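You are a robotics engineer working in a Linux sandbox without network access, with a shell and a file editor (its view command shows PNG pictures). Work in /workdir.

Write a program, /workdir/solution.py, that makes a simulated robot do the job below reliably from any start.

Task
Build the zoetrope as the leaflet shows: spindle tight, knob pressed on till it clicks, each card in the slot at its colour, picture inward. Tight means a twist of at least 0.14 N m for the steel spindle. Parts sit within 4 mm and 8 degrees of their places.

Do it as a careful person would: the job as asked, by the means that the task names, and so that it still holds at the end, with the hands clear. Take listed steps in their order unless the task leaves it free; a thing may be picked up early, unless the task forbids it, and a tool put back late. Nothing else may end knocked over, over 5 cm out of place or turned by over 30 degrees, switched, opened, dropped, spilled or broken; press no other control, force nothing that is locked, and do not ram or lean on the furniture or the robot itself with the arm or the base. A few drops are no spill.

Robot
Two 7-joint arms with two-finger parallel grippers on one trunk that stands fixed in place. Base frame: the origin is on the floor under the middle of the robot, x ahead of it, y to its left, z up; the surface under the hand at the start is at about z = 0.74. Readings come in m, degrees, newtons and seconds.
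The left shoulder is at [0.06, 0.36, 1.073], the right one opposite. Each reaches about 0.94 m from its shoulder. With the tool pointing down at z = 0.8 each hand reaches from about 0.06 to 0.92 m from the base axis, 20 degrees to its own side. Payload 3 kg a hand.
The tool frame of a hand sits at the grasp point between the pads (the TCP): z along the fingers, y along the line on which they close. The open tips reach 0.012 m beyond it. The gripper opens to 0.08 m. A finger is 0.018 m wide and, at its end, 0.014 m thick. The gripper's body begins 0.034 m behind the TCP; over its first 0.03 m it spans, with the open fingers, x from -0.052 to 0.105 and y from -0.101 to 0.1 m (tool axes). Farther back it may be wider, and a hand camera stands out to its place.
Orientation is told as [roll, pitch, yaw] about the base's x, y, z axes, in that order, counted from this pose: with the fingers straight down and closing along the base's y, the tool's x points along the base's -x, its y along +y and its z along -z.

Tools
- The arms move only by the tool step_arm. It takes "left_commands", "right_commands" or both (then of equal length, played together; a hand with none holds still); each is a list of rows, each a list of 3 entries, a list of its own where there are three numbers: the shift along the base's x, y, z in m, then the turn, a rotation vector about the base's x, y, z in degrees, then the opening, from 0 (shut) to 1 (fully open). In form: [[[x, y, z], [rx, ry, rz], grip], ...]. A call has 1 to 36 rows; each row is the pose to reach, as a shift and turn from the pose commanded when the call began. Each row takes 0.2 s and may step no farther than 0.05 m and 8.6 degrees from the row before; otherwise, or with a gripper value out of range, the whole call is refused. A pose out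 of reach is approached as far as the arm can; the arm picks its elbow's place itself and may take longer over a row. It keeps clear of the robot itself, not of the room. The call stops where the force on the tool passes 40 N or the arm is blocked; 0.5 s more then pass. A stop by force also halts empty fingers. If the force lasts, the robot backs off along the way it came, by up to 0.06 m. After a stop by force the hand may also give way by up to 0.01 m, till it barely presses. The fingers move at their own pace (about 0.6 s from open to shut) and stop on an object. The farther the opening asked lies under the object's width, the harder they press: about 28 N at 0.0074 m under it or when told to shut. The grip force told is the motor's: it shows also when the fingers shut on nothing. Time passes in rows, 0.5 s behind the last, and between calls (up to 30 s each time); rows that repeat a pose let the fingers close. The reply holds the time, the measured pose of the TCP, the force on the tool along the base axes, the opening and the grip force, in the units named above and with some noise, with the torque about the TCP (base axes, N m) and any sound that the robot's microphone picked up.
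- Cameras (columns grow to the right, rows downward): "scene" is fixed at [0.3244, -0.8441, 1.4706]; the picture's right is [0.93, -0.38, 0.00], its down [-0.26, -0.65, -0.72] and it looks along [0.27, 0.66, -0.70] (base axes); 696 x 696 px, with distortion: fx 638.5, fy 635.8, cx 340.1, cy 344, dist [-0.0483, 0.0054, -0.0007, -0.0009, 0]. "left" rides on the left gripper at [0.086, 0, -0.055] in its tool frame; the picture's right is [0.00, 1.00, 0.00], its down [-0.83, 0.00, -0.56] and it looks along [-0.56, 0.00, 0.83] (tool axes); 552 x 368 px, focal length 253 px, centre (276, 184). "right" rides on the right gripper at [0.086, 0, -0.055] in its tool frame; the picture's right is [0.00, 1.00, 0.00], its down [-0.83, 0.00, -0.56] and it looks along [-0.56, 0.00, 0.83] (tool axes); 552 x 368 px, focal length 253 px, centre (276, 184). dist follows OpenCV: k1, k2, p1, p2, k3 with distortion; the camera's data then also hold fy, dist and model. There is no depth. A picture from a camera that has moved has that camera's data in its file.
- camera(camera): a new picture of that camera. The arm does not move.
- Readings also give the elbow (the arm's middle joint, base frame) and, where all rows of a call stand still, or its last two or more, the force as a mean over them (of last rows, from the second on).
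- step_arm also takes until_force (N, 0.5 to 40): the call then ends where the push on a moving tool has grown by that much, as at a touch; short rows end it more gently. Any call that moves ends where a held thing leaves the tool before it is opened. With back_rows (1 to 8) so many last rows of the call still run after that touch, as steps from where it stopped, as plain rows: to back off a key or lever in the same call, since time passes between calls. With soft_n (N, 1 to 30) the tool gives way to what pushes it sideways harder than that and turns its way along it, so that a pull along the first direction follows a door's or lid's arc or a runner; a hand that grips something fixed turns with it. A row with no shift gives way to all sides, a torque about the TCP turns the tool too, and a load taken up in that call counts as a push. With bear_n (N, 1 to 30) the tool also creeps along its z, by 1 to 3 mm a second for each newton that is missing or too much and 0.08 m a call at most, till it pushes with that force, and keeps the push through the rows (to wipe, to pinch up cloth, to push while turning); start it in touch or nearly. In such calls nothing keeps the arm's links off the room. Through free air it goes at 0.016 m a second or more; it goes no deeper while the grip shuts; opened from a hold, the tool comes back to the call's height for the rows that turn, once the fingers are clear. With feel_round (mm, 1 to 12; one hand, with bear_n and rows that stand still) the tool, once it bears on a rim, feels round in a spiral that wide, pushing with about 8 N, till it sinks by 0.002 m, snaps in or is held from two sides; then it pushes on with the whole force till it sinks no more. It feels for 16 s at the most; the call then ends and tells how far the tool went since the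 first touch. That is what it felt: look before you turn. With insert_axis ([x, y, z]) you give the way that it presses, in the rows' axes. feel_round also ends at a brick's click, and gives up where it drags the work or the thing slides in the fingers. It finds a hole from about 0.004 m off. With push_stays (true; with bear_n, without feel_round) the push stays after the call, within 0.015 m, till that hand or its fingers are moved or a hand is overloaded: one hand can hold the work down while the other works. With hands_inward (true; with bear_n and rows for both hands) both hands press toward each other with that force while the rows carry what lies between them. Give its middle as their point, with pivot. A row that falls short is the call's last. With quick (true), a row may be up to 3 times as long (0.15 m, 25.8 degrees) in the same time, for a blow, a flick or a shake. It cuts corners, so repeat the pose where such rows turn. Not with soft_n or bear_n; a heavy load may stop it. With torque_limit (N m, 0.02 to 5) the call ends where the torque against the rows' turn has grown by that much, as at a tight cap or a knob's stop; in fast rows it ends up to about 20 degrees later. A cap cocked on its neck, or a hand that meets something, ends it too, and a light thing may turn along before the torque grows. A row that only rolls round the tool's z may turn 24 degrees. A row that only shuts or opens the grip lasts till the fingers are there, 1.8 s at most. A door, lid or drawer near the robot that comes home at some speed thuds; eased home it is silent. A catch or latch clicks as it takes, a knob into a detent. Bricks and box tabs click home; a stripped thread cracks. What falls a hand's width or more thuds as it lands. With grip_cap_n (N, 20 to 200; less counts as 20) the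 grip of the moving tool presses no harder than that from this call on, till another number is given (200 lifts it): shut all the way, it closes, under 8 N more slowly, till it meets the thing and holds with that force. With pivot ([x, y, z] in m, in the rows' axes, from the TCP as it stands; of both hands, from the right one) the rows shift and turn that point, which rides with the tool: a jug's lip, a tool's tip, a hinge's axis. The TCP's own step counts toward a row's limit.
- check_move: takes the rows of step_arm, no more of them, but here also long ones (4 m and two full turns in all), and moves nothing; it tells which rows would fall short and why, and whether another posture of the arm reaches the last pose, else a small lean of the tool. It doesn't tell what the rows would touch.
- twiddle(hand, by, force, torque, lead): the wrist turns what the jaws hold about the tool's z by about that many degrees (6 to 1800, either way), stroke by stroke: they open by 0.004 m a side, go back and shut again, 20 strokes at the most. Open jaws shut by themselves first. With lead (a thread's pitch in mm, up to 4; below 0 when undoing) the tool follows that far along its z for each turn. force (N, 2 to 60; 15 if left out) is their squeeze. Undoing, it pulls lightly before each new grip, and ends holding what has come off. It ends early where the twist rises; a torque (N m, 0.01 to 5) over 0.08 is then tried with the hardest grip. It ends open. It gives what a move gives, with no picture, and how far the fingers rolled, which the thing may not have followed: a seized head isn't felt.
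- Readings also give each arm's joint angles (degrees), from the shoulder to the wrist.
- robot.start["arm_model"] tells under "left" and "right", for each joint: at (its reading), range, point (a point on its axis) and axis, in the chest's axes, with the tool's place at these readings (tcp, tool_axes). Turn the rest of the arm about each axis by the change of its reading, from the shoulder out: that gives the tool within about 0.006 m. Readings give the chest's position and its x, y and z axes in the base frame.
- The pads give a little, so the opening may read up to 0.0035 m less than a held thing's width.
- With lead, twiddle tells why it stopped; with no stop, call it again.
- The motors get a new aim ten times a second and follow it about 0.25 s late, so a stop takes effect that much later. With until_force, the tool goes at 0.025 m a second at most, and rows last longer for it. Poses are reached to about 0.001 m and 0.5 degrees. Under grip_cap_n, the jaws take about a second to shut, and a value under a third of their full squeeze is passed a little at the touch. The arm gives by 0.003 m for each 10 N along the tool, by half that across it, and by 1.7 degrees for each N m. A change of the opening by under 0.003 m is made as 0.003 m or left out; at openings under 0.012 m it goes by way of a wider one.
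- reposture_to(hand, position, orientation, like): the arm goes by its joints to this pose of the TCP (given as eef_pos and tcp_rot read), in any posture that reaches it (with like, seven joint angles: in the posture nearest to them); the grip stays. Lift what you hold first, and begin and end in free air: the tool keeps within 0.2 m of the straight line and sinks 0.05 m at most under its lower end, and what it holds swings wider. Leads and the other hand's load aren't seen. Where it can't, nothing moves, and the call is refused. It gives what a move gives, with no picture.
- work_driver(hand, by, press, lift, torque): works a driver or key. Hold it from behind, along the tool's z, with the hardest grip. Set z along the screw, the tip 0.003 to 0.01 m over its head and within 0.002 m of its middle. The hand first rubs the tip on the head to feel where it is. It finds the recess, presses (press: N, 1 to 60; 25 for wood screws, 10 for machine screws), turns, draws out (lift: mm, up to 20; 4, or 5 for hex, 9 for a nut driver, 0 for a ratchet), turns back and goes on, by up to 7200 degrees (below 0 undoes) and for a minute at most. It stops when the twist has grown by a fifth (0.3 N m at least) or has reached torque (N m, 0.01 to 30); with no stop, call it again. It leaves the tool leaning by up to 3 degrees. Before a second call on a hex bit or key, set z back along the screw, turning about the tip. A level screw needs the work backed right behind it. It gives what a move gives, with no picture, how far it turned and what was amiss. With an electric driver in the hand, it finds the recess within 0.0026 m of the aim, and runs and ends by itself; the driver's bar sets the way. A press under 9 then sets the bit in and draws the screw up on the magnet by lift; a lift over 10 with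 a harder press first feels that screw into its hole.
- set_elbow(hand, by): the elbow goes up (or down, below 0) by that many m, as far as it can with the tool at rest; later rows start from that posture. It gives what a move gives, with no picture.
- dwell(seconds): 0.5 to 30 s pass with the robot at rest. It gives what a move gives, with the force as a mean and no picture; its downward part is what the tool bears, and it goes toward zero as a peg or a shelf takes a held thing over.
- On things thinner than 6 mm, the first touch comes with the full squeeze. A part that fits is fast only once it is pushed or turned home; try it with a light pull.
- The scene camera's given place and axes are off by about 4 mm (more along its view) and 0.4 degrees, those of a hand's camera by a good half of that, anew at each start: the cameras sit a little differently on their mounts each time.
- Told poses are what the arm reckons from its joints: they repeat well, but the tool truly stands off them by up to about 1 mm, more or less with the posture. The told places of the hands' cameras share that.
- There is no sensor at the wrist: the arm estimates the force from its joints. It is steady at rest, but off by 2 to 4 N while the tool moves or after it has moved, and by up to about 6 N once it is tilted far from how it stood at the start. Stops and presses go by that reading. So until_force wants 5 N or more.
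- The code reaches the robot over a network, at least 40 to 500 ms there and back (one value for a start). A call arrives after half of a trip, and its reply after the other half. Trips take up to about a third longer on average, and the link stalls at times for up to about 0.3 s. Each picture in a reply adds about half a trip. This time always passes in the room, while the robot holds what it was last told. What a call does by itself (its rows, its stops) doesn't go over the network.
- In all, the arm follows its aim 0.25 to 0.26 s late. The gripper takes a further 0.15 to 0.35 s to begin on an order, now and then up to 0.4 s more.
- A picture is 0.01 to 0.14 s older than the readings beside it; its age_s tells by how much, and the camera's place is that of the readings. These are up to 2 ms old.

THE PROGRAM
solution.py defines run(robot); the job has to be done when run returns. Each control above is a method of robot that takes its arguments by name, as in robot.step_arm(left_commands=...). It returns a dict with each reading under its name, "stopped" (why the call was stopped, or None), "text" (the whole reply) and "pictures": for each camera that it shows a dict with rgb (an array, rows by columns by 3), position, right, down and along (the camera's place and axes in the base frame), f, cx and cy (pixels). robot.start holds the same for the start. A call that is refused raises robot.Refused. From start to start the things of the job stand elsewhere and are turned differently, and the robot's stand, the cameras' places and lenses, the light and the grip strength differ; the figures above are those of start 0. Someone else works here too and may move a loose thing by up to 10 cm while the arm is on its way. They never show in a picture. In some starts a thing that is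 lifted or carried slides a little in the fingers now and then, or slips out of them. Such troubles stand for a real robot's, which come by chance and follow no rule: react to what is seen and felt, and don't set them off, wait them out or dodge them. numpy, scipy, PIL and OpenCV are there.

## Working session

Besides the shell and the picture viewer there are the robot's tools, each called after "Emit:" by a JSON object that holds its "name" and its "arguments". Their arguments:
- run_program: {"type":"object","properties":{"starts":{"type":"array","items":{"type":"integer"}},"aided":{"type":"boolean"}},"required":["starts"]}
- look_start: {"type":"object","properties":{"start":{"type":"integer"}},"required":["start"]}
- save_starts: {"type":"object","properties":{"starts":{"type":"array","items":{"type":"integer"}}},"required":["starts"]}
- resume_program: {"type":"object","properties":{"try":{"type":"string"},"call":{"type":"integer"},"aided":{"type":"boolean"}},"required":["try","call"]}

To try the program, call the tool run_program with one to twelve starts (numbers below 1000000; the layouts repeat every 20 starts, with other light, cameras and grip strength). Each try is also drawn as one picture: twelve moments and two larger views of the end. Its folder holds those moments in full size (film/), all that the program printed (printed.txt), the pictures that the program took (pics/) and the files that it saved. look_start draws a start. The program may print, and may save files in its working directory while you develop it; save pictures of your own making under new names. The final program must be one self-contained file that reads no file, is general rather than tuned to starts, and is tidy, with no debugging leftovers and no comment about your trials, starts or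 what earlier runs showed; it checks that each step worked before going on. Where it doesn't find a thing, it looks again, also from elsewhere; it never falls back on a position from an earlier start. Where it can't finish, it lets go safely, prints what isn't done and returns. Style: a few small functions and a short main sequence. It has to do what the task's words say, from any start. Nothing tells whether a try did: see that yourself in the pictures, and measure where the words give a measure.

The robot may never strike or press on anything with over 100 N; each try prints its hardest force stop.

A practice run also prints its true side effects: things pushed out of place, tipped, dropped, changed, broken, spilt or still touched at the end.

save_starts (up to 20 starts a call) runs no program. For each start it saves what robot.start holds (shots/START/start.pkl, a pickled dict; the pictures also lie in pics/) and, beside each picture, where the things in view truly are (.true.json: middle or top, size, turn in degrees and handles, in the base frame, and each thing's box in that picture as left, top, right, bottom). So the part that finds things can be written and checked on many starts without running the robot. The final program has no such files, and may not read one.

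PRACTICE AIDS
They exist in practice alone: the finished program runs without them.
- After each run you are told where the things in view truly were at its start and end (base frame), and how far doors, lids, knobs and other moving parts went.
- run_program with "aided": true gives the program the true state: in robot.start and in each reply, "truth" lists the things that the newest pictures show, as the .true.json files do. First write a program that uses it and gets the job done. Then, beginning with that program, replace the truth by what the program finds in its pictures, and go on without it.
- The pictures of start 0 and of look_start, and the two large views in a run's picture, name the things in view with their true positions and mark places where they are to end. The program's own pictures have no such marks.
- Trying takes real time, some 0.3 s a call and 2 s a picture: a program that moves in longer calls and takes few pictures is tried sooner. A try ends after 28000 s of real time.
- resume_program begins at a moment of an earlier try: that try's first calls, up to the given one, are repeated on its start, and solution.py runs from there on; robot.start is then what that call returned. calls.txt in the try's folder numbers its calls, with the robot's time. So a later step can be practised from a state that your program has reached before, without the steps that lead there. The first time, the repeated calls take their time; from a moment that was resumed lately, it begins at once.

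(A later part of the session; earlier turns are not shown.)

View /workdir/runs/049_start1008/film.png

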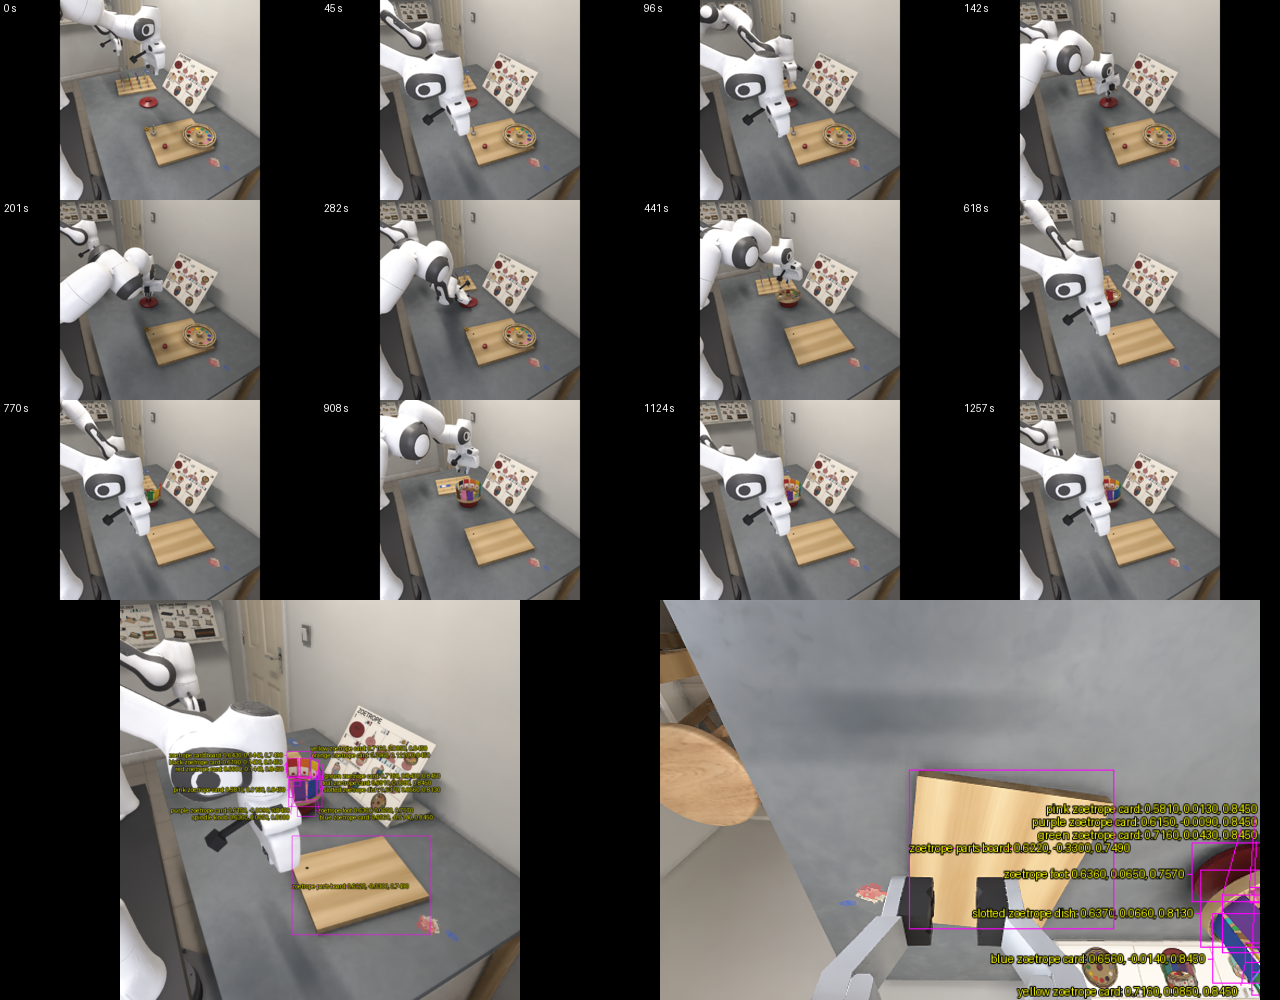

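```bash
cd /workdir; ls runs/049_start1008; ls runs/049_start1008/pics | tail -12; cat runs/049_start1008/printed.txt; ls runs/049_start1001/pics | grep png | wc -l; cat runs/049_start1001/printed.txt; grep -n "camera" runs/049_start1001/calls.txt | tail -70 | head -50
```

```text
calls.txt
film
film.png
pics
printed.txt
solution.py
667_right.json
667_right.png
669_right.json
669_right.png
689_left.json
689_left.png
691_left.json
691_left.png
695_right.json
695_right.png
703_right.json
703_right.png
knob: the knob does not go in
blue: the left arm stopped in row 8 (left hand): the held thing left the tool; the commanded pose is now the measured one
blue: the blue card is not in its slot
blue: the fallen card is not to be got at
The zoetrope is built.
367
right camera: the pictures of the foot disagree
dish: the right arm stopped in row 6 (right hand): the held thing left the tool; the commanded pose is now the measured one
dish: the dish is not in its place
grey: the left arm stopped in row 8 (left hand): the held thing left the tool; the commanded pose is now the measured one
grey: the grey card is not in its slot
grey: the table's edge is not to be seen
grey: the grey card is not in its slot
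grey: the table's edge is not to be seen
grey: the grey card is not in its slot
grey: the table's edge is not to be seen
grey: the grey card is not in its slot
grey: the table's edge is not to be seen
grey: the grey card is not in its slot
grey: the table's edge is not to be seen
grey: the grey card is not in its slot
grey: the table's edge is not to be seen
grey: the grey card is not in its slot
grey: the table's edge is not to be seen
grey: the grey card is not in its slot
grey: the table's edge is not to be seen
grey: the grey card is not in its slot
grey: the table's edge is not to be seen
grey: the grey card is not in its slot
grey: the table's edge is not to be seen
grey: the grey card is not in its slot
grey: the table's edge is not to be seen
grey: the grey card is not in its slot
grey: the table's edge is not to be seen
grey: the grey card is not in its slot
grey: the table's edge is not to be seen
grey: the grey card is not in its slot
grey: the table's edge is not to be seen
grey: the grey card is not in its slot
grey: the table's edge is not to be seen
grey: the grey card is not in its slot
grey: the table's edge is not to be seen
grey: the grey card is not in its slot
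grey: the table's edge is not to be seen
grey: the grey card is not in its slot
Not done: grey
888:888 1847.7 s camera
890:890 1850.3 s camera
892:892 1861.5 s camera
894:894 1864.7 s camera
896:896 1867.8 s camera
898:898 1873.1 s camera
900:900 1875.8 s camera
902:902 1880.0 s camera
904:904 1883.5 s camera
906:906 1887.0 s camera
910:910 1894.8 s camera
912:912 1897.4 s camera
914:914 1900.4 s camera
916:916 1902.9 s camera
918:918 1913.9 s camera
920:920 1917.0 s camera
922:922 1920.2 s camera
924:924 1925.7 s camera
926:926 1928.3 s camera
928:928 1932.6 s camera
930:930 1936.1 s camera
932:932 1939.6 s camera
936:936 1947.4 s camera
938:938 1950.0 s camera
940:940 1952.8 s camera
942:942 1955.4 s camera
944:944 1965.0 s camera
946:946 1968.2 s camera
948:948 1971.4 s camera
950:950 1976.4 s camera
952:952 1979.0 s camera
954:954 1983.3 s camera
956:956 1986.7 s camera
958:958 1990.2 s camera
962:962 1998.4 s camera
964:964 2001.0 s camera
966:966 2003.9 s camera
968:968 2006.5 s camera
970:970 2017.0 s camera
972:972 2020.2 s camera
974:974 2023.5 s camera
976:976 2028.4 s camera
978:978 2031.0 s camera
980:980 2035.3 s camera
982:982 2038.8 s camera
984:984 2042.3 s camera
988:988 2050.3 s camera
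990:990 2052.9 s camera
992:992 2055.7 s camera
994:994 2058.3 s camera
```

```bash
cd /workdir; cat sol/00_head.py sol/10_arm.py sol/20_view.py sol/30_shapes.py
```

```text
"""Builds the zoetrope: spindle, brass ring, dish, knob, then the twelve cards.

Every part is found and measured with the hands' cameras, by fitting its outline to the pictures.
Lengths are in metres and angles in degrees; a tool's orientation is (yaw, pitch, roll).
"""
from collections import namedtuple
from contextlib import suppress
from copy import copy
from itertools import product

import cv2
import numpy as np
from scipy.optimize import least_squares, linear_sum_assignment
from scipy.spatial.transform import Rotation

UP = np.array([0.0, 0.0, 1.0])
TABLE, BOARD, RACK_TOP = 0.74, 0.758, 0.83  # heights of the table, the boards and the racked cards
SEATS = {"spindle": 0.781, "ring": 0.793, "dish": 0.798, "knob": 0.838, "card": 0.887}  # origins' heights when built
SPINDLE_TIP, THREAD, PITCH, SLOT_RING = 0.84, 0.0085, 0.00125, 0.079
COLOURS = {  # in the leaflet's order, which is the dots' order clockwise; as L, a, b
    "red": (48, 59, 34), "orange": (64, 33, 57), "yellow": (82, -5, 73), "green": (51, -42, 30),
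    "teal": (55, -29, -10), "blue": (40, 18, -53), "purple": (43, 39, -43), "pink": (74, 36, -5),
    "brown": (38, 15, 23), "grey": (61, -1, -3), "white": (89, 0, 0), "black": (23, 0, -2)}
TONES = np.array(list(COLOURS.values()), float)
BALL = 0.2  # the least difference in redness between the ball in a card's picture and its ground
FEED = 105  # the heading, from the dish's middle, of the slot that is being filled
LANE = 0.37  # the x of the free lane along the table's front
CAMERA = np.array([0.0856, 0.0, -0.0546])  # in the tool frame
SIGHT = np.array([-0.5619, 0.0, 0.8272])
FINGER = [(0.0005, 0.0105), (0.014, 0.0105), (0.017, -0.008), (0.028, -0.028), (0.028, -0.045), (0.0005, -0.045)]


class Mishap(Exception):
    """A step did not go as it should; it may be tried again."""


class Blocked(Exception):
    """A step cannot be done as things stand; it is left for later."""


def frame(yaw, pitch=0.0, roll=0.0):
    """Tool axes (columns) for the given angles; a pitch over 0 raises the camera's side."""
    turn = Rotation.from_euler("ZYX", [yaw, pitch, roll], degrees=True)
    return turn.as_matrix() @ np.diag([-1.0, 1.0, -1.0])


def heading(vector):
    return np.degrees(np.arctan2(vector[1], vector[0]))


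def wrapped(angle, middle=0.0):
    return middle + (angle - middle + 180) % 360 - 180


class Arm:
    """One arm: tracks its commanded pose, its camera's mount and what it holds."""

    def __init__(self, robot, side):
        self.robot, self.side, self.queue = robot, side, []
        self.sign = 1 if side == "right" else -1
        self.shoulder, self.home = np.array([[0.06, -0.36, 1.073], [0.38, -0.38, 0.99]]) * [1, self.sign, 1]
        self.mount, self.shifts = np.zeros(6), []
        self.held, self.looks, self.grip_width, self.clicked = None, None, 0.0, False
        self.read(robot.start)
        self.pos, self.rot, self.gap = self.tcp, self.axes, self.width
        self.ang = np.array(robot.start[side + "_tcp_rot"][::-1], float)

    def read(self, reply):
        get = lambda name: np.array(reply[f"{self.side}_{name}"], float)
        self.reply, self.width = reply, float(get("width"))
        self.tcp, self.axes = get("eef_pos"), frame(*get("tcp_rot")[::-1])
        self.force, self.torque, self.joints = get("contact_force"), get("ft_torque"), get("joint angles")
        self.clicked |= any("heard" in line and "snap" in line for line in reply.get("text", "").splitlines())

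    def easy_yaw(self, pos):
        """The yaw at which the wrist is in the middle of its range; it turns 160 degrees either way."""
        return heading(pos - self.shoulder) + 45 * self.sign

    def spare(self, pos, ang=(0.0,)):
        """How much farther than to this pose the arm could stretch."""
        along = frame(*ang)[:, 2]
        wrist = pos - 0.207 * along - self.shoulder
        return 0.719 - np.hypot(np.linalg.norm(np.cross(wrist, along)) - 0.088, wrist @ along)

    def plan(self, pos=None, ang=None, gap=None, step=0.045, turn=8.3, hold=0):
        """Queue a straight leg that speeds up and slows down over two rows."""
        pos0, ang0, gap0 = self.queue[-1] if self.queue else (self.pos, self.ang, self.gap)
        pos = pos0 if pos is None else np.array(pos, float)
        ang = ang0 if ang is None else np.r_[ang, 0.0, 0.0][:3]
        gap = gap0 if gap is None else gap
        length = max(np.linalg.norm(pos - pos0) / step, np.linalg.norm(ang - ang0) / turn)
        for count in range(1, 999):
            share = np.minimum(np.minimum(np.arange(count), np.arange(count)[::-1]) + 1.0, 3.0)
            if length * share.max() <= share.sum():
                break
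        for s in np.r_[np.cumsum(share) / share.sum(), np.ones(hold)]:
            self.queue.append((pos0 + s * (pos - pos0), ang0 + s * (ang - ang0), gap))
        return self

    def play(self, **options):
        """Send the queued rows. Tells whether they ended at a touch; any other stop is a mishap."""
        queue, self.queue = self.queue, []
        while queue:
            count = 1
            while count < min(36, len(queue)) and np.linalg.norm(queue[count][1] - self.ang) < 175:
                count += 1
            part, queue, start = queue[:count], queue[count:], self.pos
            rows = [[list(pos - self.pos),
                     list(Rotation.from_matrix(frame(*ang) @ self.rot.T).as_rotvec(degrees=True)),
                     float(np.clip(gap / 0.08, 0, 1))] for pos, ang, gap in part]
            self.read(self.robot.step_arm(**{self.side + "_commands": rows}, **options))
            self.pos, self.ang, self.gap = part[-1]
            self.rot, stopped = frame(*self.ang), self.reply["stopped"]
            if stopped and "row's line" in stopped:
                way = unit(self.pos - start)
                self.pos = start + way * (way @ (self.tcp - start))
                return True
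            if stopped or any(key.startswith(self.side + " hand out of reach") for key in self.reply):
                short = np.linalg.norm(self.pos - self.tcp) > 0.004 or np.linalg.norm(self.rot - self.axes) > 0.07
                self.halt([ang for _, ang, _ in part])
                if (stopped or short) and "feel_round" not in options:
                    raise Mishap(f"the {self.side} arm " + (stopped or "does not reach"))
        return False

    def halt(self, guesses):
        """After a stop the commanded pose is the measured one; its angles are near one of the guesses."""
        miss = lambda ang: (frame(*ang) - self.axes).ravel()
        near = min(guesses, key=lambda ang: np.linalg.norm(miss(ang)))
        self.pos, self.rot, self.ang = self.tcp, self.axes, least_squares(miss, near).x

    def move(self, pos=None, ang=None, gap=None, step=0.045, turn=8.3, hold=0, **options):
        return self.plan(pos, ang, gap, step, turn, hold).play(**options)

    def resync(self):
        """In free air the commanded pose is the measured one, but for the motors' small error."""
        miss, twist = self.tcp - self.pos, Rotation.from_matrix(self.axes @ self.rot.T).as_rotvec()
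        self.pos = self.pos + miss * (1.0 if np.linalg.norm(miss) > 0.0013 else 0.3)
        self.rot = Rotation.from_rotvec(twist * (1.0 if np.linalg.norm(twist) > 0.018 else 0.3)).as_matrix() @ self.rot

    def free(self, pos=None, ang=None, gap=None, step=0.045, turn=8.3):
        """A straight move that ends in free air."""
        self.move(pos, ang, gap, step, turn, hold=1)
        self.resync()

    def reposture(self, pos, ang):
        """Go by the joints to a pose high over the table, in the arm's natural posture."""
        bearing, ang = heading(pos - self.shoulder), np.r_[ang, 0.0, 0.0][:3]
        like = [bearing * self.sign, 20, 0, 120, 0, 50, (bearing - ang[0]) * self.sign]
        self.read(self.robot.reposture_to(hand=self.side, position=list(pos), orientation=list(ang[::-1]), like=like))
        self.pos, self.rot, self.ang = self.tcp, self.axes, ang
        if self.reply["stopped"]:
            roll, pitch, yaw = self.reply[self.side + "_tcp_rot"]
            self.halt([[wrapped(yaw, heading(self.tcp - self.shoulder) - self.joints[6] * self.sign), pitch, roll]])
            raise Mishap(f"the {self.side} arm " + self.reply["stopped"])

    def swing(self, pos, ang):
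        """Reposture to a pose, by way of an easy one if there is no direct way."""
        high = np.r_[pos[:2], 1.04]
        for detour in [], [(high, [self.easy_yaw(high)])], [(self.home + 0.05 * UP, [0])]:
            with suppress(self.robot.Refused):
                for pose in detour + [(pos, ang)]:
                    self.reposture(*pose)
                return
        raise Mishap(f"the {self.side} arm finds no way")

    def unwind(self, twist=80):
        """Bring the arm back to its natural posture if its upper part has twisted out of it."""
        if abs(self.joints[2]) > twist:
            self.free([*self.pos[:2], max(self.pos[2], 1.03)])
            with suppress(self.robot.Refused):
                self.reposture(self.pos, self.ang)

    def go(self, pos, ang, gap=None, over=0.92):
        """Travel: up to a safe height, across and down."""
        ang = np.r_[ang, 0.0, 0.0][:3]
        if np.linalg.norm((pos - self.pos)[:2]) > 0.015 or np.linalg.norm(ang - self.ang) > 15:
            self.unwind()
            if self.pos[2] < over - 0.005:
                self.plan([*self.pos[:2], over])
            if pos[2] < over - 0.005:
                self.plan([*pos[:2], over], ang, gap)
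        self.free(pos, ang, gap)

    def circle(self, middle, turn):
        """Go slowly round an upright axis, the tool turning along."""
        for angle in np.r_[np.linspace(0, turn, int(abs(turn) / 3) + 2), turn]:
            self.queue.append((middle + turned(angle) @ (self.pos - middle), self.ang + [angle, 0, 0], self.gap))
        self.play()

    def touch(self, pos, force=6.0):
        """Move slowly and straight till the tool meets something; tells whether it did."""
        return self.move(pos, step=0.005, until_force=force)

    def jaws(self, gap, **options):
        self.move(gap=gap, **options)

    def park(self):
        self.free([*self.pos[:2], max(self.pos[2], 0.99)])
        self.swing(self.home, [0])

    def look(self):
        return View(self, self.robot.camera(camera=self.side)["pictures"][self.side])

    def look_at(self, point, yaw, pitch, distance):
        """Aim the camera at a point, at another pitch if the arm does not reach otherwise."""
        place = lambda tilt: point - frame(yaw, tilt) @ (CAMERA + distance * SIGHT)
        tilts = sorted([pitch, *range(-20, 41, 5)], key=lambda tilt: abs(tilt - pitch))
        tilt = max(tilts, key=lambda tilt: min(self.spare(place(tilt), (yaw, tilt)), 0.015))
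        self.go(place(tilt), (yaw, tilt), over=0.86)
        return self.look()

    def in_tool(self, part):
        """A part's pose in the tool frame, centred between the pads."""
        return Part(part.shape, (part.pos - self.tcp) @ self.axes * [1, 0, 1], self.axes.T @ part.rot, part.score)

    def carried(self, part=None):
        """The held part, or another pose in the tool frame, in the base frame."""
        part = part or self.held
        return Part(part.shape, self.tcp + self.axes @ part.pos, self.axes @ part.rot)


class View:
    """A picture of a hand's camera, with its pose and without the hand's own fingers."""

    def __init__(self, arm, picture):
        self.arm, self.focal = arm, picture["f"]
        self.middle = np.array([picture["cx"], picture["cy"]]) - 0.5
        arm.shifts.append(picture["position"] - arm.tcp - arm.axes @ CAMERA)
        self.told = np.array(picture["position"], float)
        self.axes = Rotation.from_matrix(np.array([picture[key] for key in ("right", "down", "along")]).T).as_matrix()
        self.lab = cv2.cvtColor(np.float32(picture["rgb"]) / 255, cv2.COLOR_RGB2Lab)
        self.clear, self.fields, self.mount = np.ones(self.lab.shape[:2], np.float32), {}, None
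        fingers = [[[x, side * (arm.width / 2 + y), z] for x in (-0.009, 0.009) for y, z in FINGER] for side in (-1, 1)]
        self.clear = self.without(arm.tcp + np.array(fingers) @ arm.axes.T).clear

    def without(self, bodies):
        """The picture with what some convex bodies hide left out."""
        view, clear = copy(self), self.clear.copy()
        for points in bodies:
            cv2.fillConvexPoly(clear, cv2.convexHull(np.int32(self.project(points).clip(-9999, 9999).round())), 0)
        view.clear, view.fields = cv2.erode(clear, np.ones((5, 5)), borderValue=0), {}
        return view

    @property
    def eye(self):
        """The camera's place, with its mount's error and its offset from the tool's readings taken out."""
        if self.mount is not self.arm.mount:
            self.mount = self.arm.mount
            self.place = self.told - np.mean(self.arm.shifts[:12], axis=0) + self.axes @ self.mount[:3]
            self.rot = self.axes @ Rotation.from_rotvec(self.mount[3:]).as_matrix()
        return self.place

    def project(self, points):
        local = (points - self.eye) @ self.rot
        return self.focal * local[..., :2] / np.maximum(local[..., 2:], 0.001) + self.middle

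    def normals(self, points, tangents):
        """Unit normals, in the picture, of the curves through the points."""
        along = self.project(points + 0.0001 * tangents) - self.project(points)
        return unit(along[..., ::-1] * [1, -1])

    def grain(self, blur):
        """The direction of the edge at each pixel, as a double angle, as long as it is distinct."""
        if blur not in self.fields:
            smooth = cv2.GaussianBlur(self.lab, (0, 0), blur)
            dy, dx = np.gradient(smooth, axis=(0, 1))
            xx, yy, xy = (dx * dx).sum(2), (dy * dy).sum(2), (dx * dy).sum(2)
            weight = self.clear / (xx + yy + 3 * np.median(xx + yy) + 0.5 / blur ** 2)
            self.fields[blur] = np.dstack([(xx - yy) * weight, 2 * xy * weight])
        return self.fields[blur]


def unit(vectors):
    return vectors / np.maximum(np.linalg.norm(vectors, axis=-1, keepdims=True), 1e-12)


def sample(image, pixels):
    """Values of an image at an array of pixel places; zero outside it."""
    flat = np.float32(pixels).reshape(-1, 2)
    rows = np.resize(flat, (len(flat) // 1024 + 1, 1024, 2))
    values = cv2.remap(image, rows, None, cv2.INTER_LINEAR).reshape(rows.shape[0] * 1024, -1)
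    return values[:len(flat)].reshape(pixels.shape[:-1] + image.shape[2:])


def circle(radius, height, middle=(0.0, 0.0)):
    """Points and tangents of a level circle."""
    angle = np.linspace(0, 2 * np.pi, int(np.clip(radius * 3000, 8, 96)), endpoint=False)
    cos, sin = np.cos(angle), np.sin(angle)
    return np.c_[middle[0] + radius * cos, middle[1] + radius * sin, height + 0 * cos, -sin, cos, 0 * cos]


def line(start, end):
    """Points and tangents of a straight edge."""
    start, end = np.array(start, float), np.array(end, float)
    count = int(np.linalg.norm(end - start) / 0.002) + 1
    share = (np.arange(count)[:, None] + 0.5) / count
    return np.c_[start + share * (end - start), np.tile(unit(end - start), (count, 1))]


def slot_side(index):
    """From the dish's middle toward the dot and slot of a colour, in the dish's frame."""
    angle = np.radians(-30.0 * index)
    return np.array([np.cos(angle), np.sin(angle), 0.0])


class Turned:
    """A turned part: its profile as (radius, height) in mm from the bottom up, and further rims."""

    def __init__(self, name, width, profile, rims=()):
        self.name, self.width = name, width
        self.profile, self.rims = np.array(profile) / 1000, np.array(rims) / 1000
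        self.radius = self.profile[:, 0].max()

    def outline(self, eye):
        """The edges that show from the eye, in the part's own frame."""
        radius, height = self.profile.T
        faces = unit(np.diff(self.profile, axis=0)[:, ::-1] * [1, -1])
        reach, side = np.hypot(*eye[:2]), np.arctan2(eye[1], eye[0])
        edges = [circle(*rim) for rim in self.rims]
        for k in range(1, len(radius) - 1):
            rim = circle(radius[k], height[k])
            sight = np.c_[rim[:, :2] @ eye[:2] / radius[k] - radius[k], eye[2] - rim[:, 2]]
            sharp = faces[k - 1] @ faces[k] < 0.6
            edges.append(rim[sharp | ((sight @ faces[k - 1] > 0) != (sight @ faces[k] > 0))])
        for k in np.flatnonzero(faces[:, 0] > 0.01):
            cos = (radius[k] - faces[k, 1] / faces[k, 0] * (eye[2] - height[k])) / (reach + 1e-9)
            for angle in side + np.arccos(cos) * np.array([-1, 1]) if abs(cos) < 1 else ():
                edges.append(line(*[[r * np.cos(angle), r * np.sin(angle), z] for r, z in self.profile[k:k + 2]]))
        edges = np.vstack(edges)
        ray = edges[:, None, :3] + unit(eye - edges[:, :3])[:, None] * np.geomspace(0.001, 0.13, 40)[:, None]
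        wall = np.interp(ray[..., 2], height + 1e-7 * np.arange(len(height)), radius)
        return edges[(np.hypot(ray[..., 0], ray[..., 1]) > wall - 0.0003).all(1)]

    def hull(self):
        """Points all over the part."""
        sides = np.vstack([line([*a, 0], [*b, 0]) for a, b in zip(self.profile, self.profile[1:])])
        return np.vstack([circle(r, z)[::2, :3] for r, z in sides[::2, :2]])


class Dish:
    """The dish, told by its twelve dots and the top of its hub; its origin is under its middle."""
    name, width, radius = "dish", 0.03, 0.088

    def outline(self, eye):
        return np.vstack([circle(0.01, 0.0055, 0.056 * slot_side(k)) for k in range(12)] + [circle(0.015, 0.0295)])

    def hull(self):
        return np.vstack([circle(r, z)[:, :3] for r, z in [(0.088, 0), (0.088, 0.018), (0.07, 0.018), (0.015, 0.049)]])


class Card:
    """A card: its origin is in its top edge, y runs along that edge and the picture faces -x."""
    name, width, radius = "card", 0.002, 0.018
    sway = [[x, y, z] for y in (-0.018, 0.018) for x, z in ((-0.006, 0), (0.006, 0), (0, -0.075))]  # in a slot

    def outline(self, eye):
        face = 0.001 * np.sign(eye[0])
        edges = [line([x, -0.018, 0], [x, 0.018, 0]) for x in (-face, face)]
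        for y in (-0.018, 0.018):
            shown = (-face, face) if eye[1] / y > 1 else (face,)
            edges += [line([x, y, -0.07], [x, y, 0]) for x in shown] + [line([-face, y, 0], [face, y, 0])]
        return np.vstack(edges)

    def hull(self):
        return self.outline(np.array([-1.0, 0.0, 0.0]))[::2, :3]


class Rack:
    """The cards' rack: a board with twelve slots. Its origin is amid them, and the pictures face -x."""
    name, radius = "rack", 0.2
    slots = np.array([[x, y, 0.0] for x in (-0.099, -0.033, 0.033, 0.099) for y in (-0.072, 0.0, 0.072)])
    corners = np.array([[-0.1425, -0.125, 0], [0.1585, -0.125, 0], [0.1585, 0.125, 0], [-0.1425, 0.125, 0]])

    def outline(self, eye):
        edges = [line(slot + [x, -0.018, 0], slot + [x, 0.018, 0]) for slot in self.slots for x in (-0.0014, 0.0014)]
        for start, end in zip(self.corners, np.roll(self.corners, -1, 0)):
            levels = (0, TABLE - BOARD) if np.cross(end - start, eye - start)[2] < 0 else (0,)
            edges += [line(start + level * UP, end + level * UP) for level in levels]
        return np.vstack(edges)[::4]

    def hull(self):
        return area(self.corners[:2, 0], self.corners[1:3, 1], 0, 0.003)


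class Polygon:
    """A flat outline."""

    def __init__(self, corners):
        self.corners = np.array(corners)
        self.edges = np.vstack([line(start, end) for start, end in zip(corners, np.roll(corners, -1, 0))])[::2]

    def outline(self, eye):
        return self.edges


FOOT = Turned("foot", 0.04, [(0, 4.5), (65, 4.5), (65, 12), (20, 24.4), (20, 34), (0, 34)], [(4.1, 34)])
SPINDLE = Turned("spindle", 0.008, [(0, -16.5), (3.9, -16.5), (3.9, -6.3), (14.1, -6.3), (14.1, 6.3), (3.9, 6.3),
                                    (3.9, 58.4), (0, 58.4)])
RING = Turned("ring", 0.024, [(0, -5), (11, -5), (12, -4), (12, 4), (11, 5), (0, 5)],
              [(4.5, -5), (4.5, 5), (11, -5), (11, 5)])
KNOB = Turned("knob", 0.024, [(0, -9), (9.4, -9), (11.8, -5.7), (11.8, 2.7), (9.6, 7.6), (0, 7.6)],
              [(4.2, -9), (9.4, -9)])
DISH, CARD, RACK = Dish(), Card(), Rack()
FALLEN = Polygon([[0, -0.018, -0.042], [0, 0.018, -0.042], [0, 0.018, 0.042], [0, -0.018, 0.042]])  # a card, any way up
SIDES = [Polygon(FALLEN.corners[[k - 1, k]]) for k in range(4)]
TABLE_EDGE = Polygon([[-0.07, 0, 0], [0.07, 0, 0]])


class Part:
    """A shape at a pose, with how well the pictures bear it out (0 to 1)."""

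    def __init__(self, shape, pos, rot=np.eye(3), score=0.0):
        self.shape, self.pos, self.rot, self.score = shape, np.array(pos, float), rot, score
        self.axis = rot[:, 2]

    def at(self, local):
        return self.pos + np.asarray(local) @ self.rot.T

    def outline(self, view):
        edges = self.shape.outline((view.eye - self.pos) @ self.rot)
        return self.at(edges[:, :3]), edges[:, 3:] @ self.rot.T


def grid(span, step):
    steps = np.arange(-round(span / step), round(span / step) + 1) * step
    return np.stack(np.meshgrid(steps, steps, [0.0], indexing="ij"), -1).reshape(-1, 3)


def scan(part, views, shifts, blur=1.5):
    """The part at that one of the shifts where the pictures' edges agree best with its outline."""
    total, seen, count = np.zeros(len(shifts)), 1e-6, 0
    for view in views:
        points, tangents = part.outline(view)
        nx, ny = view.normals(points, tangents).T
        lengths = np.linalg.norm(np.cross(tangents, unit(points - view.eye)), axis=1)
        pixels = view.project(points + shifts[:, None])
        total += (sample(view.grain(blur), pixels) * np.c_[nx * nx - ny * ny, 2 * nx * ny]).sum(2) @ lengths
        seen += sample(view.clear, pixels) @ lengths
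        count = max(count, lengths.sum())
    scores = total / (seen + 0.25 * count)
    return Part(part.shape, part.pos + shifts[scores.argmax()], part.rot, scores.max())


def nearest_edges(view, points, tangents, reach):
    """For outline points: the picture's best edge across each, its normal and its weight."""
    pixels, normals = view.project(points), view.normals(points, tangents)
    steps = np.arange(-reach - 1.5, reach + 1.6, 0.5)
    across = pixels[:, None] + steps[:, None] * normals[:, None]
    tones = sum(sample(view.lab, across + side * normals[:, None, ::-1] * [1, -1]) for side in (-1, 0, 1)) / 3
    slope = np.linalg.norm(tones[:, 4:] - tones[:, :-4], axis=2)
    tops = (slope[:, 1:-1] >= slope[:, :-2]) & (slope[:, 1:-1] > slope[:, 2:])
    merit = tops * np.sqrt(slope[:, 1:-1]) * np.exp(-(steps[3:-3] / reach) ** 2)
    pick = merit.argmax(1) + 1
    low, top, high = (slope[np.arange(len(pick)), pick + k] for k in (-1, 0, 1))
    offset = steps[pick + 2] + np.clip(0.25 * (high - low) / np.maximum(2 * top - low - high, 1e-6), -1, 1)
    weight = (merit.max(1) > 0) * np.minimum(top / 12, 1) * (sample(view.clear, pixels) > 0.99)
    return pixels + offset[:, None] * normals, normals, weight


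def fit(part, views, spread, axes=np.eye(3), calibrate=None, reaches=(6, 4, 3, 2, 2)):
    """Bring the part's outline onto the edges in the pictures.

    spread tells how far it may shift and turn along the axes; with calibrate, that arm's camera
    mount is fitted too.
    """
    spread = np.r_[spread[:3], np.radians(spread[3:]), [0.003] * 3, [0.008] * 3]
    free = np.flatnonzero(spread[:12 if calibrate else 6])

    def posed(values):
        change = np.zeros(12)
        change[free] = values * spread[free]
        if calibrate:
            calibrate.mount = change[6:]
        turn = Rotation.from_rotvec(axes @ change[3:6]).as_matrix()
        return Part(part.shape, part.pos + axes @ change[:3], turn @ part.rot)

    def misses(values):
        moved = posed(values)
        rows = [((view.project(moved.at(local)) - pixels) * normals).sum(1) * weight
                for view, local, pixels, normals, weight in matches]
        rows = np.concatenate(rows) / (0.25 * reach)
        return np.r_[np.sign(rows) * np.sqrt(np.log1p(rows ** 2)), values]

    values = np.zeros(len(free))
    for reach in reaches:
        now, matches = posed(values), []
        for view in views:
            points, tangents = now.outline(view)
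            matches.append((view, (points - now.pos) @ now.rot, *nearest_edges(view, points, tangents, reach)))
        values = least_squares(misses, values, method="lm", xtol=1e-4, ftol=1e-4).x
    return scan(posed(values), views, grid(0, 1), blur=1.0)
```

```bash
cd /workdir; cat sol/40_find.py sol/50_bench.py
```

```text
def turned(yaw, tilt=0.0):
    """A part's axes: its own axis tilted from the vertical toward the heading yaw."""
    return Rotation.from_euler("ZY", [yaw, tilt], degrees=True).as_matrix()


def area(xs, ys, height, step):
    return np.stack(np.meshgrid(np.arange(*xs, step), np.arange(*ys, step), [height]), -1).reshape(-1, 3)


def apart(a, b):
    """Distance on the level."""
    return np.linalg.norm((a - b)[..., :2], axis=-1)


def blurred(image, sigma):
    return cv2.GaussianBlur(np.float32(image), (0, 0), sigma)


def redness(view, sigma=2):
    return blurred(view.lab[..., 1] / (view.lab[..., 0] + 20), sigma)


def yellowness(view, sigma=2):
    return blurred((view.lab[..., 2] - 0.5 * abs(view.lab[..., 1])) / (view.lab[..., 0] + 20), sigma)


def glitter(view):
    """High where edges of all directions meet on something small and colourless."""
    grain = view.grain(1.0)
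    mixed = blurred(np.linalg.norm(grain, axis=2), 5) - np.linalg.norm(blurred(grain, 5), axis=2)
    mixed *= blurred(np.hypot(view.lab[..., 1], view.lab[..., 2]) < 16, 4)
    return mixed - blurred(mixed, 25)


def from_above(views, measure, points, rank=0.5):
    """A measure of the pictures at points in space, at that rank among the views that see each."""
    values = []
    for view in views:
        pixels = view.project(points)
        values.append(np.where(sample(view.clear, pixels) > 0.99, sample(measure(view), pixels), np.inf))
    values = np.sort(values, axis=0)
    chosen = np.int32(np.maximum(np.isfinite(values).sum(0) - 1, 0) * rank)
    return np.nan_to_num(np.take_along_axis(values, chosen[None], 0)[0], posinf=0.0)


def facing(views, point, count=3):
    """The nearest views that show a point; the nearest of all, if none does."""
    views = sorted(views, key=lambda view: np.linalg.norm(view.eye - point))
    seeing = [view for view in views if sample(view.clear, view.project(point + grid(0.01, 0.01))).mean() > 0.6]
    return seeing[:count] or views[:1]


def ranked(parts):
    return sorted(parts, key=lambda part: -part.score)


def standing(part):
    return abs(part.axis[2]) > 0.9


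def refit(part, views):
    """Fit a part at rest, keeping what its rest settles."""
    if not standing(part):
        return fit(part, views, [0.004, 0.004, 0.0007, 8, 8, 8])
    if part.shape is CARD:
        return fit(part, views, [0.003, 0.003, 0, 0, 1.5, 2], part.rot)
    return fit(part, views, [0.004, 0.004, 0, 0, 0, 4 * (part.shape in (DISH, RACK))])


def follow(part, views, span=0.006):
    """The part as the pictures show it now, if it is within a span of where it was."""
    return refit(scan(part, views, grid(span, 0.001)), views)


def rests(shape, levels):
    """The ways a small part can come to rest: the height of its origin and its axes."""
    if shape is SPINDLE:
        lying = [(TABLE + 0.015, 101), (TABLE + 0.015, 78), (BOARD + 0.015, 101)]
        return [(BOARD + 0.007, turned(0))] + [(z, turned(yaw, tilt)) for z, tilt in lying for yaw in range(0, 360, 12)]
    flat = [(0.005, turned(0))] if shape is RING else [(0.009, turned(0)), (0.009, turned(0, 180))]
    on_edge = [(0.012, turned(yaw, 90)) for yaw in range(0, 180, 15)]
    return [(level + z, rot) for level in levels for z, rot in flat + on_edge]


def spot_small(shape, views, points, levels, count):
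    """Finds of the spindle, ring or knob among the points, on any of the levels."""
    values = from_above(views, {SPINDLE: glitter, RING: yellowness, KNOB: redness}[shape], points)
    finds, highest = [], values.max()
    while len(finds) < count and values.max() > 0.4 * highest:
        spot, value = points[values.argmax()], values.max()
        values[apart(points, spot) < 0.02] = 0
        near = facing(views, spot)
        trials = ranked(scan(Part(shape, [*spot[:2], z], rot), near, grid(0.012, 0.002), 2.0)
                        for z, rot in rests(shape, levels))
        finds.append(ranked(refit(trial, near) for trial in trials[:4])[0])
        if shape is not SPINDLE:
            finds[-1].score *= min(1.0, value / 0.5) ** 2
    return finds


def spot_foot(views, points):
    red = from_above(views, lambda view: redness(view, 12), points)
    foot = Part(FOOT, [*points[red.argmax()][:2], TABLE])
    views = facing(views, foot.pos)
    return follow(scan(foot, views, grid(0.051, 0.003), 2.5), views, 0.003)


def spot_dish(views, points, level):
    """The dish on a level: the place and turn at which its ring of dots shows their colours."""
    ring = np.array([0.056 * slot_side(k / 6) for k in range(72)])
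    places = np.c_[points[:, :2], np.full(len(points), level + 0.0055)][:, None] + ring
    tones, weights = 0.0, 1e-6
    for view in views:
        pixels = view.project(places)
        clear = sample(view.clear, pixels)[..., None]
        tones, weights = tones + clear * sample(view.lab, pixels), weights + clear
    tones = (tones / weights)[:, (np.arange(72)[:, None] + 6 * np.arange(12)) % 72]
    tones -= tones.mean(2, keepdims=True)
    match = np.einsum("pykc,kc->py", tones, TONES - TONES.mean(0)) / (np.sqrt((tones ** 2).sum((2, 3))) + 50)
    place, turn = np.unravel_index(match.argmax(), match.shape)
    dish = Part(DISH, [*points[place][:2], level], turned(-5.0 * turn))
    return follow(dish, facing(views, dish.pos))


def spot_wood(views, points):
    """The points that lie on the wooden boards."""
    values = from_above(views, lambda view: yellowness(view, 0.7), points, rank=0.0)
    return points[values > np.percentile(values, [30, 95]).mean()]


def spot_rack(views, near):
    trials = ranked(scan(Part(RACK, [*near, BOARD], turned(yaw)), views, grid(0.2, 0.008), 4.0)
                    for yaw in range(-40, 41, 4))
    return ranked(follow(trial, views) for trial in trials[:3])[0]


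def racked(rack, index):
    """A card as it stands in a slot of the rack."""
    return Part(CARD, rack.at(RACK.slots[index]) + (RACK_TOP - BOARD) * UP, rack.rot)


def slot_of(dish, colour):
    """The card of a colour as it is to stand in the dish, its picture inward."""
    side = dish.rot @ slot_side(list(COLOURS).index(colour))
    return Part(CARD, np.r_[(dish.pos + SLOT_RING * side)[:2], SEATS["card"]], turned(heading(side)))


def leaning(card, leans):
    """An upright card at each of some leans in its slot."""
    return [Part(CARD, card.at([0.084 * np.sin(np.radians(lean)), 0, 0]), card.rot @ turned(0, lean)) for lean in leans]


def card_patch(card, view, top, bottom):
    """The tones of a card's face between two depths under its top edge."""
    across, down = np.meshgrid(np.linspace(-0.012, 0.012, 12), np.linspace(-top, -bottom, 8))
    return sample(view.lab, view.project(card.at(np.c_[0 * down.ravel(), across.ravel(), down.ravel()])))


def card_tone(card, views):
    """A card's colour, freed of the light on it by the white of its picture."""
    tones = []
    for view in facing(views, card.pos - 0.03 * UP):
        colour = np.median(card_patch(card, view, 0.01, 0.03), axis=0)
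        white = np.percentile(card_patch(card, view, 0.044, 0.06)[:, 0], 75)
        tones.append((colour + [16, 0, 0]) * np.clip(102 / (white + 16), 0.8, 1.5) - [16, 0, 0])
    return np.median(tones, axis=0)


def across(card, view, measure, depths):
    """A measure of a picture at depths under a card's top edge: left of its middle, in its middle and right of it."""
    return sample(measure, view.project(card.at([[[0, y, -depth] for depth in depths] for y in (-0.01, 0, 0.01)])))


def ball(card, view, depths=np.arange(0.038, 0.064, 0.001)):
    """How plainly the red ball of a card's picture shows on the face that is turned to the camera, and how far down."""
    left, middle, right = across(card, view, redness(view, 1), depths)
    contrast = np.maximum(middle - np.maximum(left, right).clip(0), 1e-6)
    return contrast.max(), np.average(depths, weights=contrast ** 4)


def picture_way(card, view):
    """1 if the face turned to the camera shows its picture upright, -1 if upside down, 0 if no picture shows.

    Upright, the ball is at the card's middle or lower, and the card's colour is over it and white under it.
    """
    contrast, depth = ball(card, view, np.arange(0.022, 0.064, 0.001))
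    chroma = np.hypot(view.lab[..., 1], view.lab[..., 2]) / (view.lab[..., 0] + 16)
    over, under = across(card, view, chroma, (0.028, 0.056))[::2].mean(0)
    return (contrast > BALL) * np.sign(over - under + 70 * (depth - 0.042))


def name_cards(cards, views, colours):
    """Give each of the colours the key of the card that suits it."""
    tones = np.reshape([card_tone(card, views) for card in cards.values()], (-1, 1, 3))
    cost = np.linalg.norm(tones - np.reshape([COLOURS[colour] for colour in colours], (-1, 3)), axis=2)
    return {colours[j]: list(cards)[i] for i, j in zip(*linear_sum_assignment(cost ** 2)) if cost[i, j] < 40}


def likeness(view, colour):
    """How well each pixel suits a card's colour, in light or shade (0 to 1)."""
    tones, wanted = blurred(view.lab, 1.5) + [16, 0, 0], np.add(COLOURS[colour], [16, 0, 0])
    hue = np.linalg.norm(tones[..., 1:] / tones[..., :1] - wanted[1:] / wanted[0], axis=2)
    shade = np.log(tones[..., 0] / wanted[0]) + 0.08
    return np.float32(np.exp(-(hue / (0.12 + 0.3 * np.hypot(*wanted[1:]) / wanted[0])) ** 2 - (shade / 0.4) ** 2))


def card_end(card, way):
    """A loose card with its origin in the end that points one way."""
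    rot = card.rot if card.axis @ way > 0 else card.rot * [1, -1, -1]
    return Part(CARD, card.pos + 0.042 * rot[:, 2], rot)


def spot_held(arm, views):
    """The card that hangs from an arm's fingers, its x away from the cameras."""
    rot, shifts = turned(-90 * arm.sign), grid(0.018, 0.0015)[:, [0, 2, 1]] @ arm.axes.T
    tilts = [Rotation.from_rotvec(arm.axes[:, 1] * tilt, degrees=True).as_matrix() for tilt in range(-30, 31, 3)]
    trials = [scan(Part(FALLEN, arm.tcp - 0.036 * tilt @ UP, tilt @ rot), views, shifts) for tilt in tilts]
    return fit(ranked(trials)[0], views, [0.002, 0.0003, 0.002, 0, 2, 0], arm.axes)


def falls():
    """The ways a fallen card can rest: the level under it, the height of its middle and its axes."""
    tilts = [(lean, 0) for lean in (35, 55, 72, 90)] + [(lean, side) for lean in (0, 17) for side in (-18, 0, 18)]
    tilts = [(level, *tilt) for level in (TABLE, BOARD, 0.804) for tilt in tilts] + [(TABLE, 30, 90), (TABLE, 60, 90)]
    for level, *tilt in tilts:
        for yaw in range(0, 360, 15):
            rot = Rotation.from_euler("ZYX", [yaw, *tilt], degrees=True).as_matrix()
            yield level, level + abs(rot[2]) @ [0.001, 0.018, 0.042], rot


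def spot_fallen(views, middle, span, colour, dish):
    """The best find of a card within a span of a place, by its outline and by the colour of its plain ends."""
    maps = {view: np.dstack([likeness(view, colour) * view.clear, view.clear]) for view in views}
    ends, shifts = [[0, y, z] for y in (-0.01, 0.01) for z in (-0.035, 0.035)], grid(span, 0.006)
    fronts = lambda card: [view for view in views if abs(unit(view.eye - card.pos) @ card.rot[:, 0]) > 0.25]

    def suits(card, shifts=grid(0, 1)):
        values = [sample(maps[view], view.project(card.at(ends) + shifts[:, None])).mean(1) for view in fronts(card)]
        like, seen = sum(values, np.zeros((len(shifts), 2))).T
        return like / (seen + 0.3)

    trials = [Part(FALLEN, middle)]
    for level, height, rot in falls():
        card = Part(FALLEN, [*middle[:2], height], rot)
        near = shifts[(suits(card, shifts) > 0.25) & ((level <= BOARD) | (apart(middle + shifts, dish.pos) < 0.09))]
        if len(near):
            trials.append(scan(card, fronts(card), near, 3.0))
            trials[-1].score *= np.sqrt(suits(trials[-1])[0])
    finds = [fit(card, views, [0.006] * 3 + [8] * 3, reaches=(8, 6, 4, 3, 2)) for card in ranked(trials)[:12]]
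    for card in finds:  # one side may be hidden
        sides = sorted(scan(Part(side, card.pos, card.rot), fronts(card), grid(0, 1), 1.0).score for side in SIDES)
        card.score = (sides[1] + np.mean(sides)) / 2 * np.sqrt(suits(card)[0])
    return ranked(finds)[0]


Grip = namedtuple("Grip", "pos ang gap width")
SURE = {FOOT: 0.45, SPINDLE: 0.33, RING: 0.35, KNOB: 0.35, DISH: 0.42, CARD: 0.4, RACK: 0.3, FALLEN: 0.25,
        TABLE_EDGE: 0.4}  # the scores from which things count as seen
HOLD = {FOOT: (0.036, 0.07), SPINDLE: (0.037, 0.026), RING: (0.0085, 0.036), KNOB: (0.009, 0.036),
        DISH: (0.022, 0.05), CARD: (-0.006, 0.022)}  # the TCP's height over an upright part's origin; the opening


class Bench:
    """The robot and what it knows of the table."""

    def __init__(self, robot):
        self.robot, self.left, self.right = robot, Arm(robot, "left"), Arm(robot, "right")
        self.arms = (self.left, self.right)
        self.foot = self.dish = self.rack = self.wood = self.edge = None
        self.guesses, self.cards, self.fallen, self.built, self.searches = {}, {}, {}, [], 0

    def other(self, arm):
        return self.left if arm is self.right else self.right

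    def arm_for(self, point):
        """The arm on that side of the table, with the other one out of its way."""
        return self.use(self.right if point[1] < 0.13 else self.left)

    def use(self, arm):
        idle = self.other(arm)
        if abs(idle.pos[1]) < 0.3 or idle.pos[0] > 0.42:
            idle.park()
        return arm

    def nearest(self):
        """The arm that is nearer to the work."""
        return min(self.arms, key=lambda arm: apart(arm.pos, self.foot.pos))

    def placed(self):
        """The cards that stand in the dish."""
        return [slot_of(self.dish, colour) for colour in COLOURS if colour in self.built]

    def upright_cards(self):
        return self.placed() + [racked(self.rack, index) for index in self.cards.values()]

    def obstacles(self, *but):
        """Points on everything that stands about, but for some shapes."""
        parts = [self.foot, self.dish, self.rack, *[finds[0] for finds in self.guesses.values() if finds]]
        parts = [part for part in parts if part.shape not in but] + self.upright_cards()
        return np.vstack([self.wood] + [part.at(part.shape.hull()) for part in parts])

    def remoteness(self, place):
        """By how much the foot would stand too far there for the hands to work all round it."""
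        return max(0.097 - self.left.spare(place + 0.14 * UP), 0.07 - self.right.spare(place + 0.14 * UP))


def sweep(arm, xs, ys, attempt):
    """Pictures from a grid of places over the table, which differ from one attempt to the next."""
    views = []
    for row, y in enumerate(ys):
        for x in xs[::1 - 2 * (row % 2)]:
            arm.go(np.array([x + 0.02 * attempt, y + 0.04 * attempt, 0.99]), [15 * attempt * arm.sign], 0.0)
            views.append(arm.look())
    return views


def spot_loose(bench, shape, views, places, count):
    """Finds of a small part at the places beside the foot and the dish, or in the mounted dish; the best first."""
    for part in bench.foot, bench.dish:
        places = places[apart(places, part.pos) > part.shape.radius + 0.003 + abs(part.pos[2] - BOARD) / 2]
    finds = spot_small(shape, views, places, (TABLE, BOARD), count)
    if "dish" in bench.built:
        floor = np.vstack([circle(radius, 0.014)[:, :3] for radius in np.arange(0.026, 0.06, 0.003)])
        for find in spot_small(shape, views, bench.dish.at(floor), [SEATS["dish"] + 0.005], 3):
            finds.append(Part(shape, find.pos, find.rot, 0.65 * find.score))  # the dots look much like a knob
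    return ranked(finds)


def survey_parts(bench, attempt=0):
    """Look over the table for the foot and for the parts that are still loose."""
    arm = bench.use(bench.right)
    views = sweep(arm, (0.44, 0.62), (-0.49, -0.27, -0.05), attempt)
    if "dish" in bench.built:
        bench.dish = spot_dish(views, area((0.44, 0.84), (-0.25, 0.25), 0, 0.005), SEATS["dish"])
    else:
        bench.foot = spot_foot(views, area((0.42, 0.88), (-0.3, 0.25), BOARD, 0.005))
        places = area((0.44, 0.86), (-0.64, 0.1), 0, 0.006)
        bench.dish = ranked(spot_dish(views, places, level) for level in (BOARD, TABLE))[0]
    if not arm.mount.any():
        fit(bench.dish, views, [0.004, 0.004, 0, 0, 0, 3], calibrate=arm)
    bench.wood = spot_wood(views, area((0.38, 0.9), (-0.66, 0.3), BOARD, 0.002))
    places = area((0.39, 0.82), (-0.62, 0.16), 0.76, 0.002)
    bench.guesses = {shape: spot_loose(bench, shape, views, places, 6)
                     for shape in (SPINDLE, RING, KNOB) if shape.name not in bench.built}


def survey_cards(bench):
    """Look over the rack and tell the cards that are still in it by their colours."""
    x, y = bench.rack.pos[:2] if bench.rack else (0.66, 0.32)
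    views = sweep(bench.use(bench.left), (x - 0.17, min(x - 0.01, 0.72)), (y + 0.08, y - 0.12), bench.searches % 3)
    rack, bench.searches = spot_rack(views, (x, y)), bench.searches + 1
    if rack.score < SURE[RACK]:
        raise Mishap("the rack is not to be seen")
    cards = [follow(racked(rack, k), facing(views, racked(rack, k).pos), 0.004) for k in range(12)]
    cards = {k: card for k, card in enumerate(cards) if card.score > SURE[CARD]}
    bench.rack, bench.cards = rack, name_cards(cards, views, [name for name in COLOURS if name not in bench.built])


def survey(bench):
    for attempt in range(3):
        survey_parts(bench, attempt)
        if bench.foot.score > SURE[FOOT] and bench.dish.score > SURE[DISH]:
            break
    else:
        raise Mishap("the foot or the dish is not to be seen")
    survey_cards(bench)


def inspect(bench, guess):
    """Look at a loose part from two sides. Returns what is found near there, and the pictures."""
    arm, middle = bench.arm_for(guess.pos), np.r_[guess.pos[:2], np.clip(guess.pos[2], 0.765, 0.81)]
    arm.gap = 0.08
    yaw = heading(middle - arm.shoulder)
    views = [arm.look_at(middle, yaw + side, -10, 0.19) for side in (-35, 35)]
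    if guess.shape is DISH:
        finds = ranked(spot_dish(views, middle + grid(0.12, 0.005), level) for level in (BOARD, TABLE))
    else:
        finds = spot_loose(bench, guess.shape, views, np.r_[middle[:2], 0.765] + grid(0.12, 0.002), 3)
    return finds[0] if finds else Part(guess.shape, middle), views


def locate(bench, shape):
    """Find a loose part and measure it from close by; search the table anew if it has gone."""
    for attempt in range(3):
        for guess in [bench.dish] if shape is DISH else bench.guesses[shape][:attempt + 1]:
            for _ in range(2):
                part, views = inspect(bench, guess)
                if part.score > SURE[shape] and apart(part.pos, guess.pos) < 0.025:
                    remember(bench, part)
                    return part, views
                guess = part if part.score > SURE[shape] else guess
        survey_parts(bench, attempt + 1)
    raise Mishap(f"the {shape.name} is not to be found")


def remember(bench, part):
    if part.shape is FOOT:
        bench.foot = part
    elif part.shape is DISH:
        bench.dish = part
    elif part.shape is not CARD:
        bench.guesses[part.shape] = [part]


def see_base(bench, view):
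    """Measure where the work stands: by its foot, or by its dish once that is on. Tells whether it is seen."""
    on = "dish" in bench.built
    cards = bench.placed() + [arm.carried() for arm in bench.arms if arm.held and arm.held.shape is CARD]
    view = view.without([card.at(CARD.sway) for card in cards])
    base = follow(bench.dish if on else bench.foot, [view])
    if base.score < SURE[base.shape] or on and not dots_agree(base, view):
        places = bench.foot.pos + 0.02 * UP + grid(0.13, 0.004)
        base = spot_dish([view], places, SEATS["dish"]) if on else spot_foot([view], places)
    if base.score > SURE[base.shape]:
        bench.foot = Part(FOOT, [*base.pos[:2], TABLE])
        remember(bench, base)
    return base.score > SURE[base.shape]


def find_base(bench):
    """Look for the work with a free hand, from afar and from several sides, and then from close by."""
    arm = bench.use(bench.left if bench.right.held else bench.right)
    for side in (0, -40, 40):
        yaw = heading(bench.foot.pos - arm.shoulder) + side
        look = lambda distance: arm.look_at(bench.foot.pos + 0.04 * UP, yaw, 10, distance)
        if see_base(bench, look(0.33)) and see_base(bench, look(0.24)):
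            return
    raise Mishap("the work is not to be found")


def watch_base(bench, view):
    """Make sure by a picture that the work still stands where it did. Returns its axis."""
    old = bench.foot
    if not see_base(bench, view):
        find_base(bench)
        raise Mishap("the work was out of sight")
    if apart(bench.foot.pos, old.pos) > 0.004:
        raise Mishap("the work has moved")
    return bench.foot.pos * [1, 1, 0]


def dots_agree(dish, view):
    """Whether the dots show their colours where the dish's turn puts them."""
    pixels = view.project(dish.at([0.056 * slot_side(k) + 0.0055 * UP for k in range(12)]))
    seen = sample(view.clear, pixels) > 0.99
    tones = sample(view.lab, pixels)
    misfit = lambda turn: np.median(np.linalg.norm((tones - np.roll(TONES, turn, 0))[seen, 1:], axis=1))
    return seen.sum() > 3 and min(range(12), key=misfit) == 0


def calibrate(bench, arm):
    """Fit the mount of an arm's camera to pictures of the foot from several sides and heights."""
    bench.use(arm)
    arm.gap, views = 0.08, []
    for shift, height, turn in [(-0.08, 0.9, -70), (0.08, 0.9, -70), (0, 0.83, -70), (0, 0.86, 20),
                                (0, 0.83, 110), (0, 0.92, 110)]:
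        yaw = arm.easy_yaw(bench.foot.pos) + turn * arm.sign
        arm.go(bench.foot.pos * [1, 1, 0] + [0, shift * arm.sign, height], [yaw], over=0.83 if views else 0.92)
        views.append(arm.look())
    before = arm.mount
    bench.foot = spot_foot(views[-2:], bench.foot.pos + 0.02 * UP + grid(0.13, 0.005))
    foot = fit(bench.foot, views, [0.01, 0.01, 0, 0, 0, 0], calibrate=arm, reaches=(12, 8, 5, 3, 2, 2))
    singles = [follow(foot, [view]) for view in views]
    if any(single.score < SURE[FOOT] or apart(single.pos, foot.pos) > 0.001 for single in singles):
        arm.mount = before
        raise Mishap("the pictures of the foot disagree")
    bench.foot = foot
```

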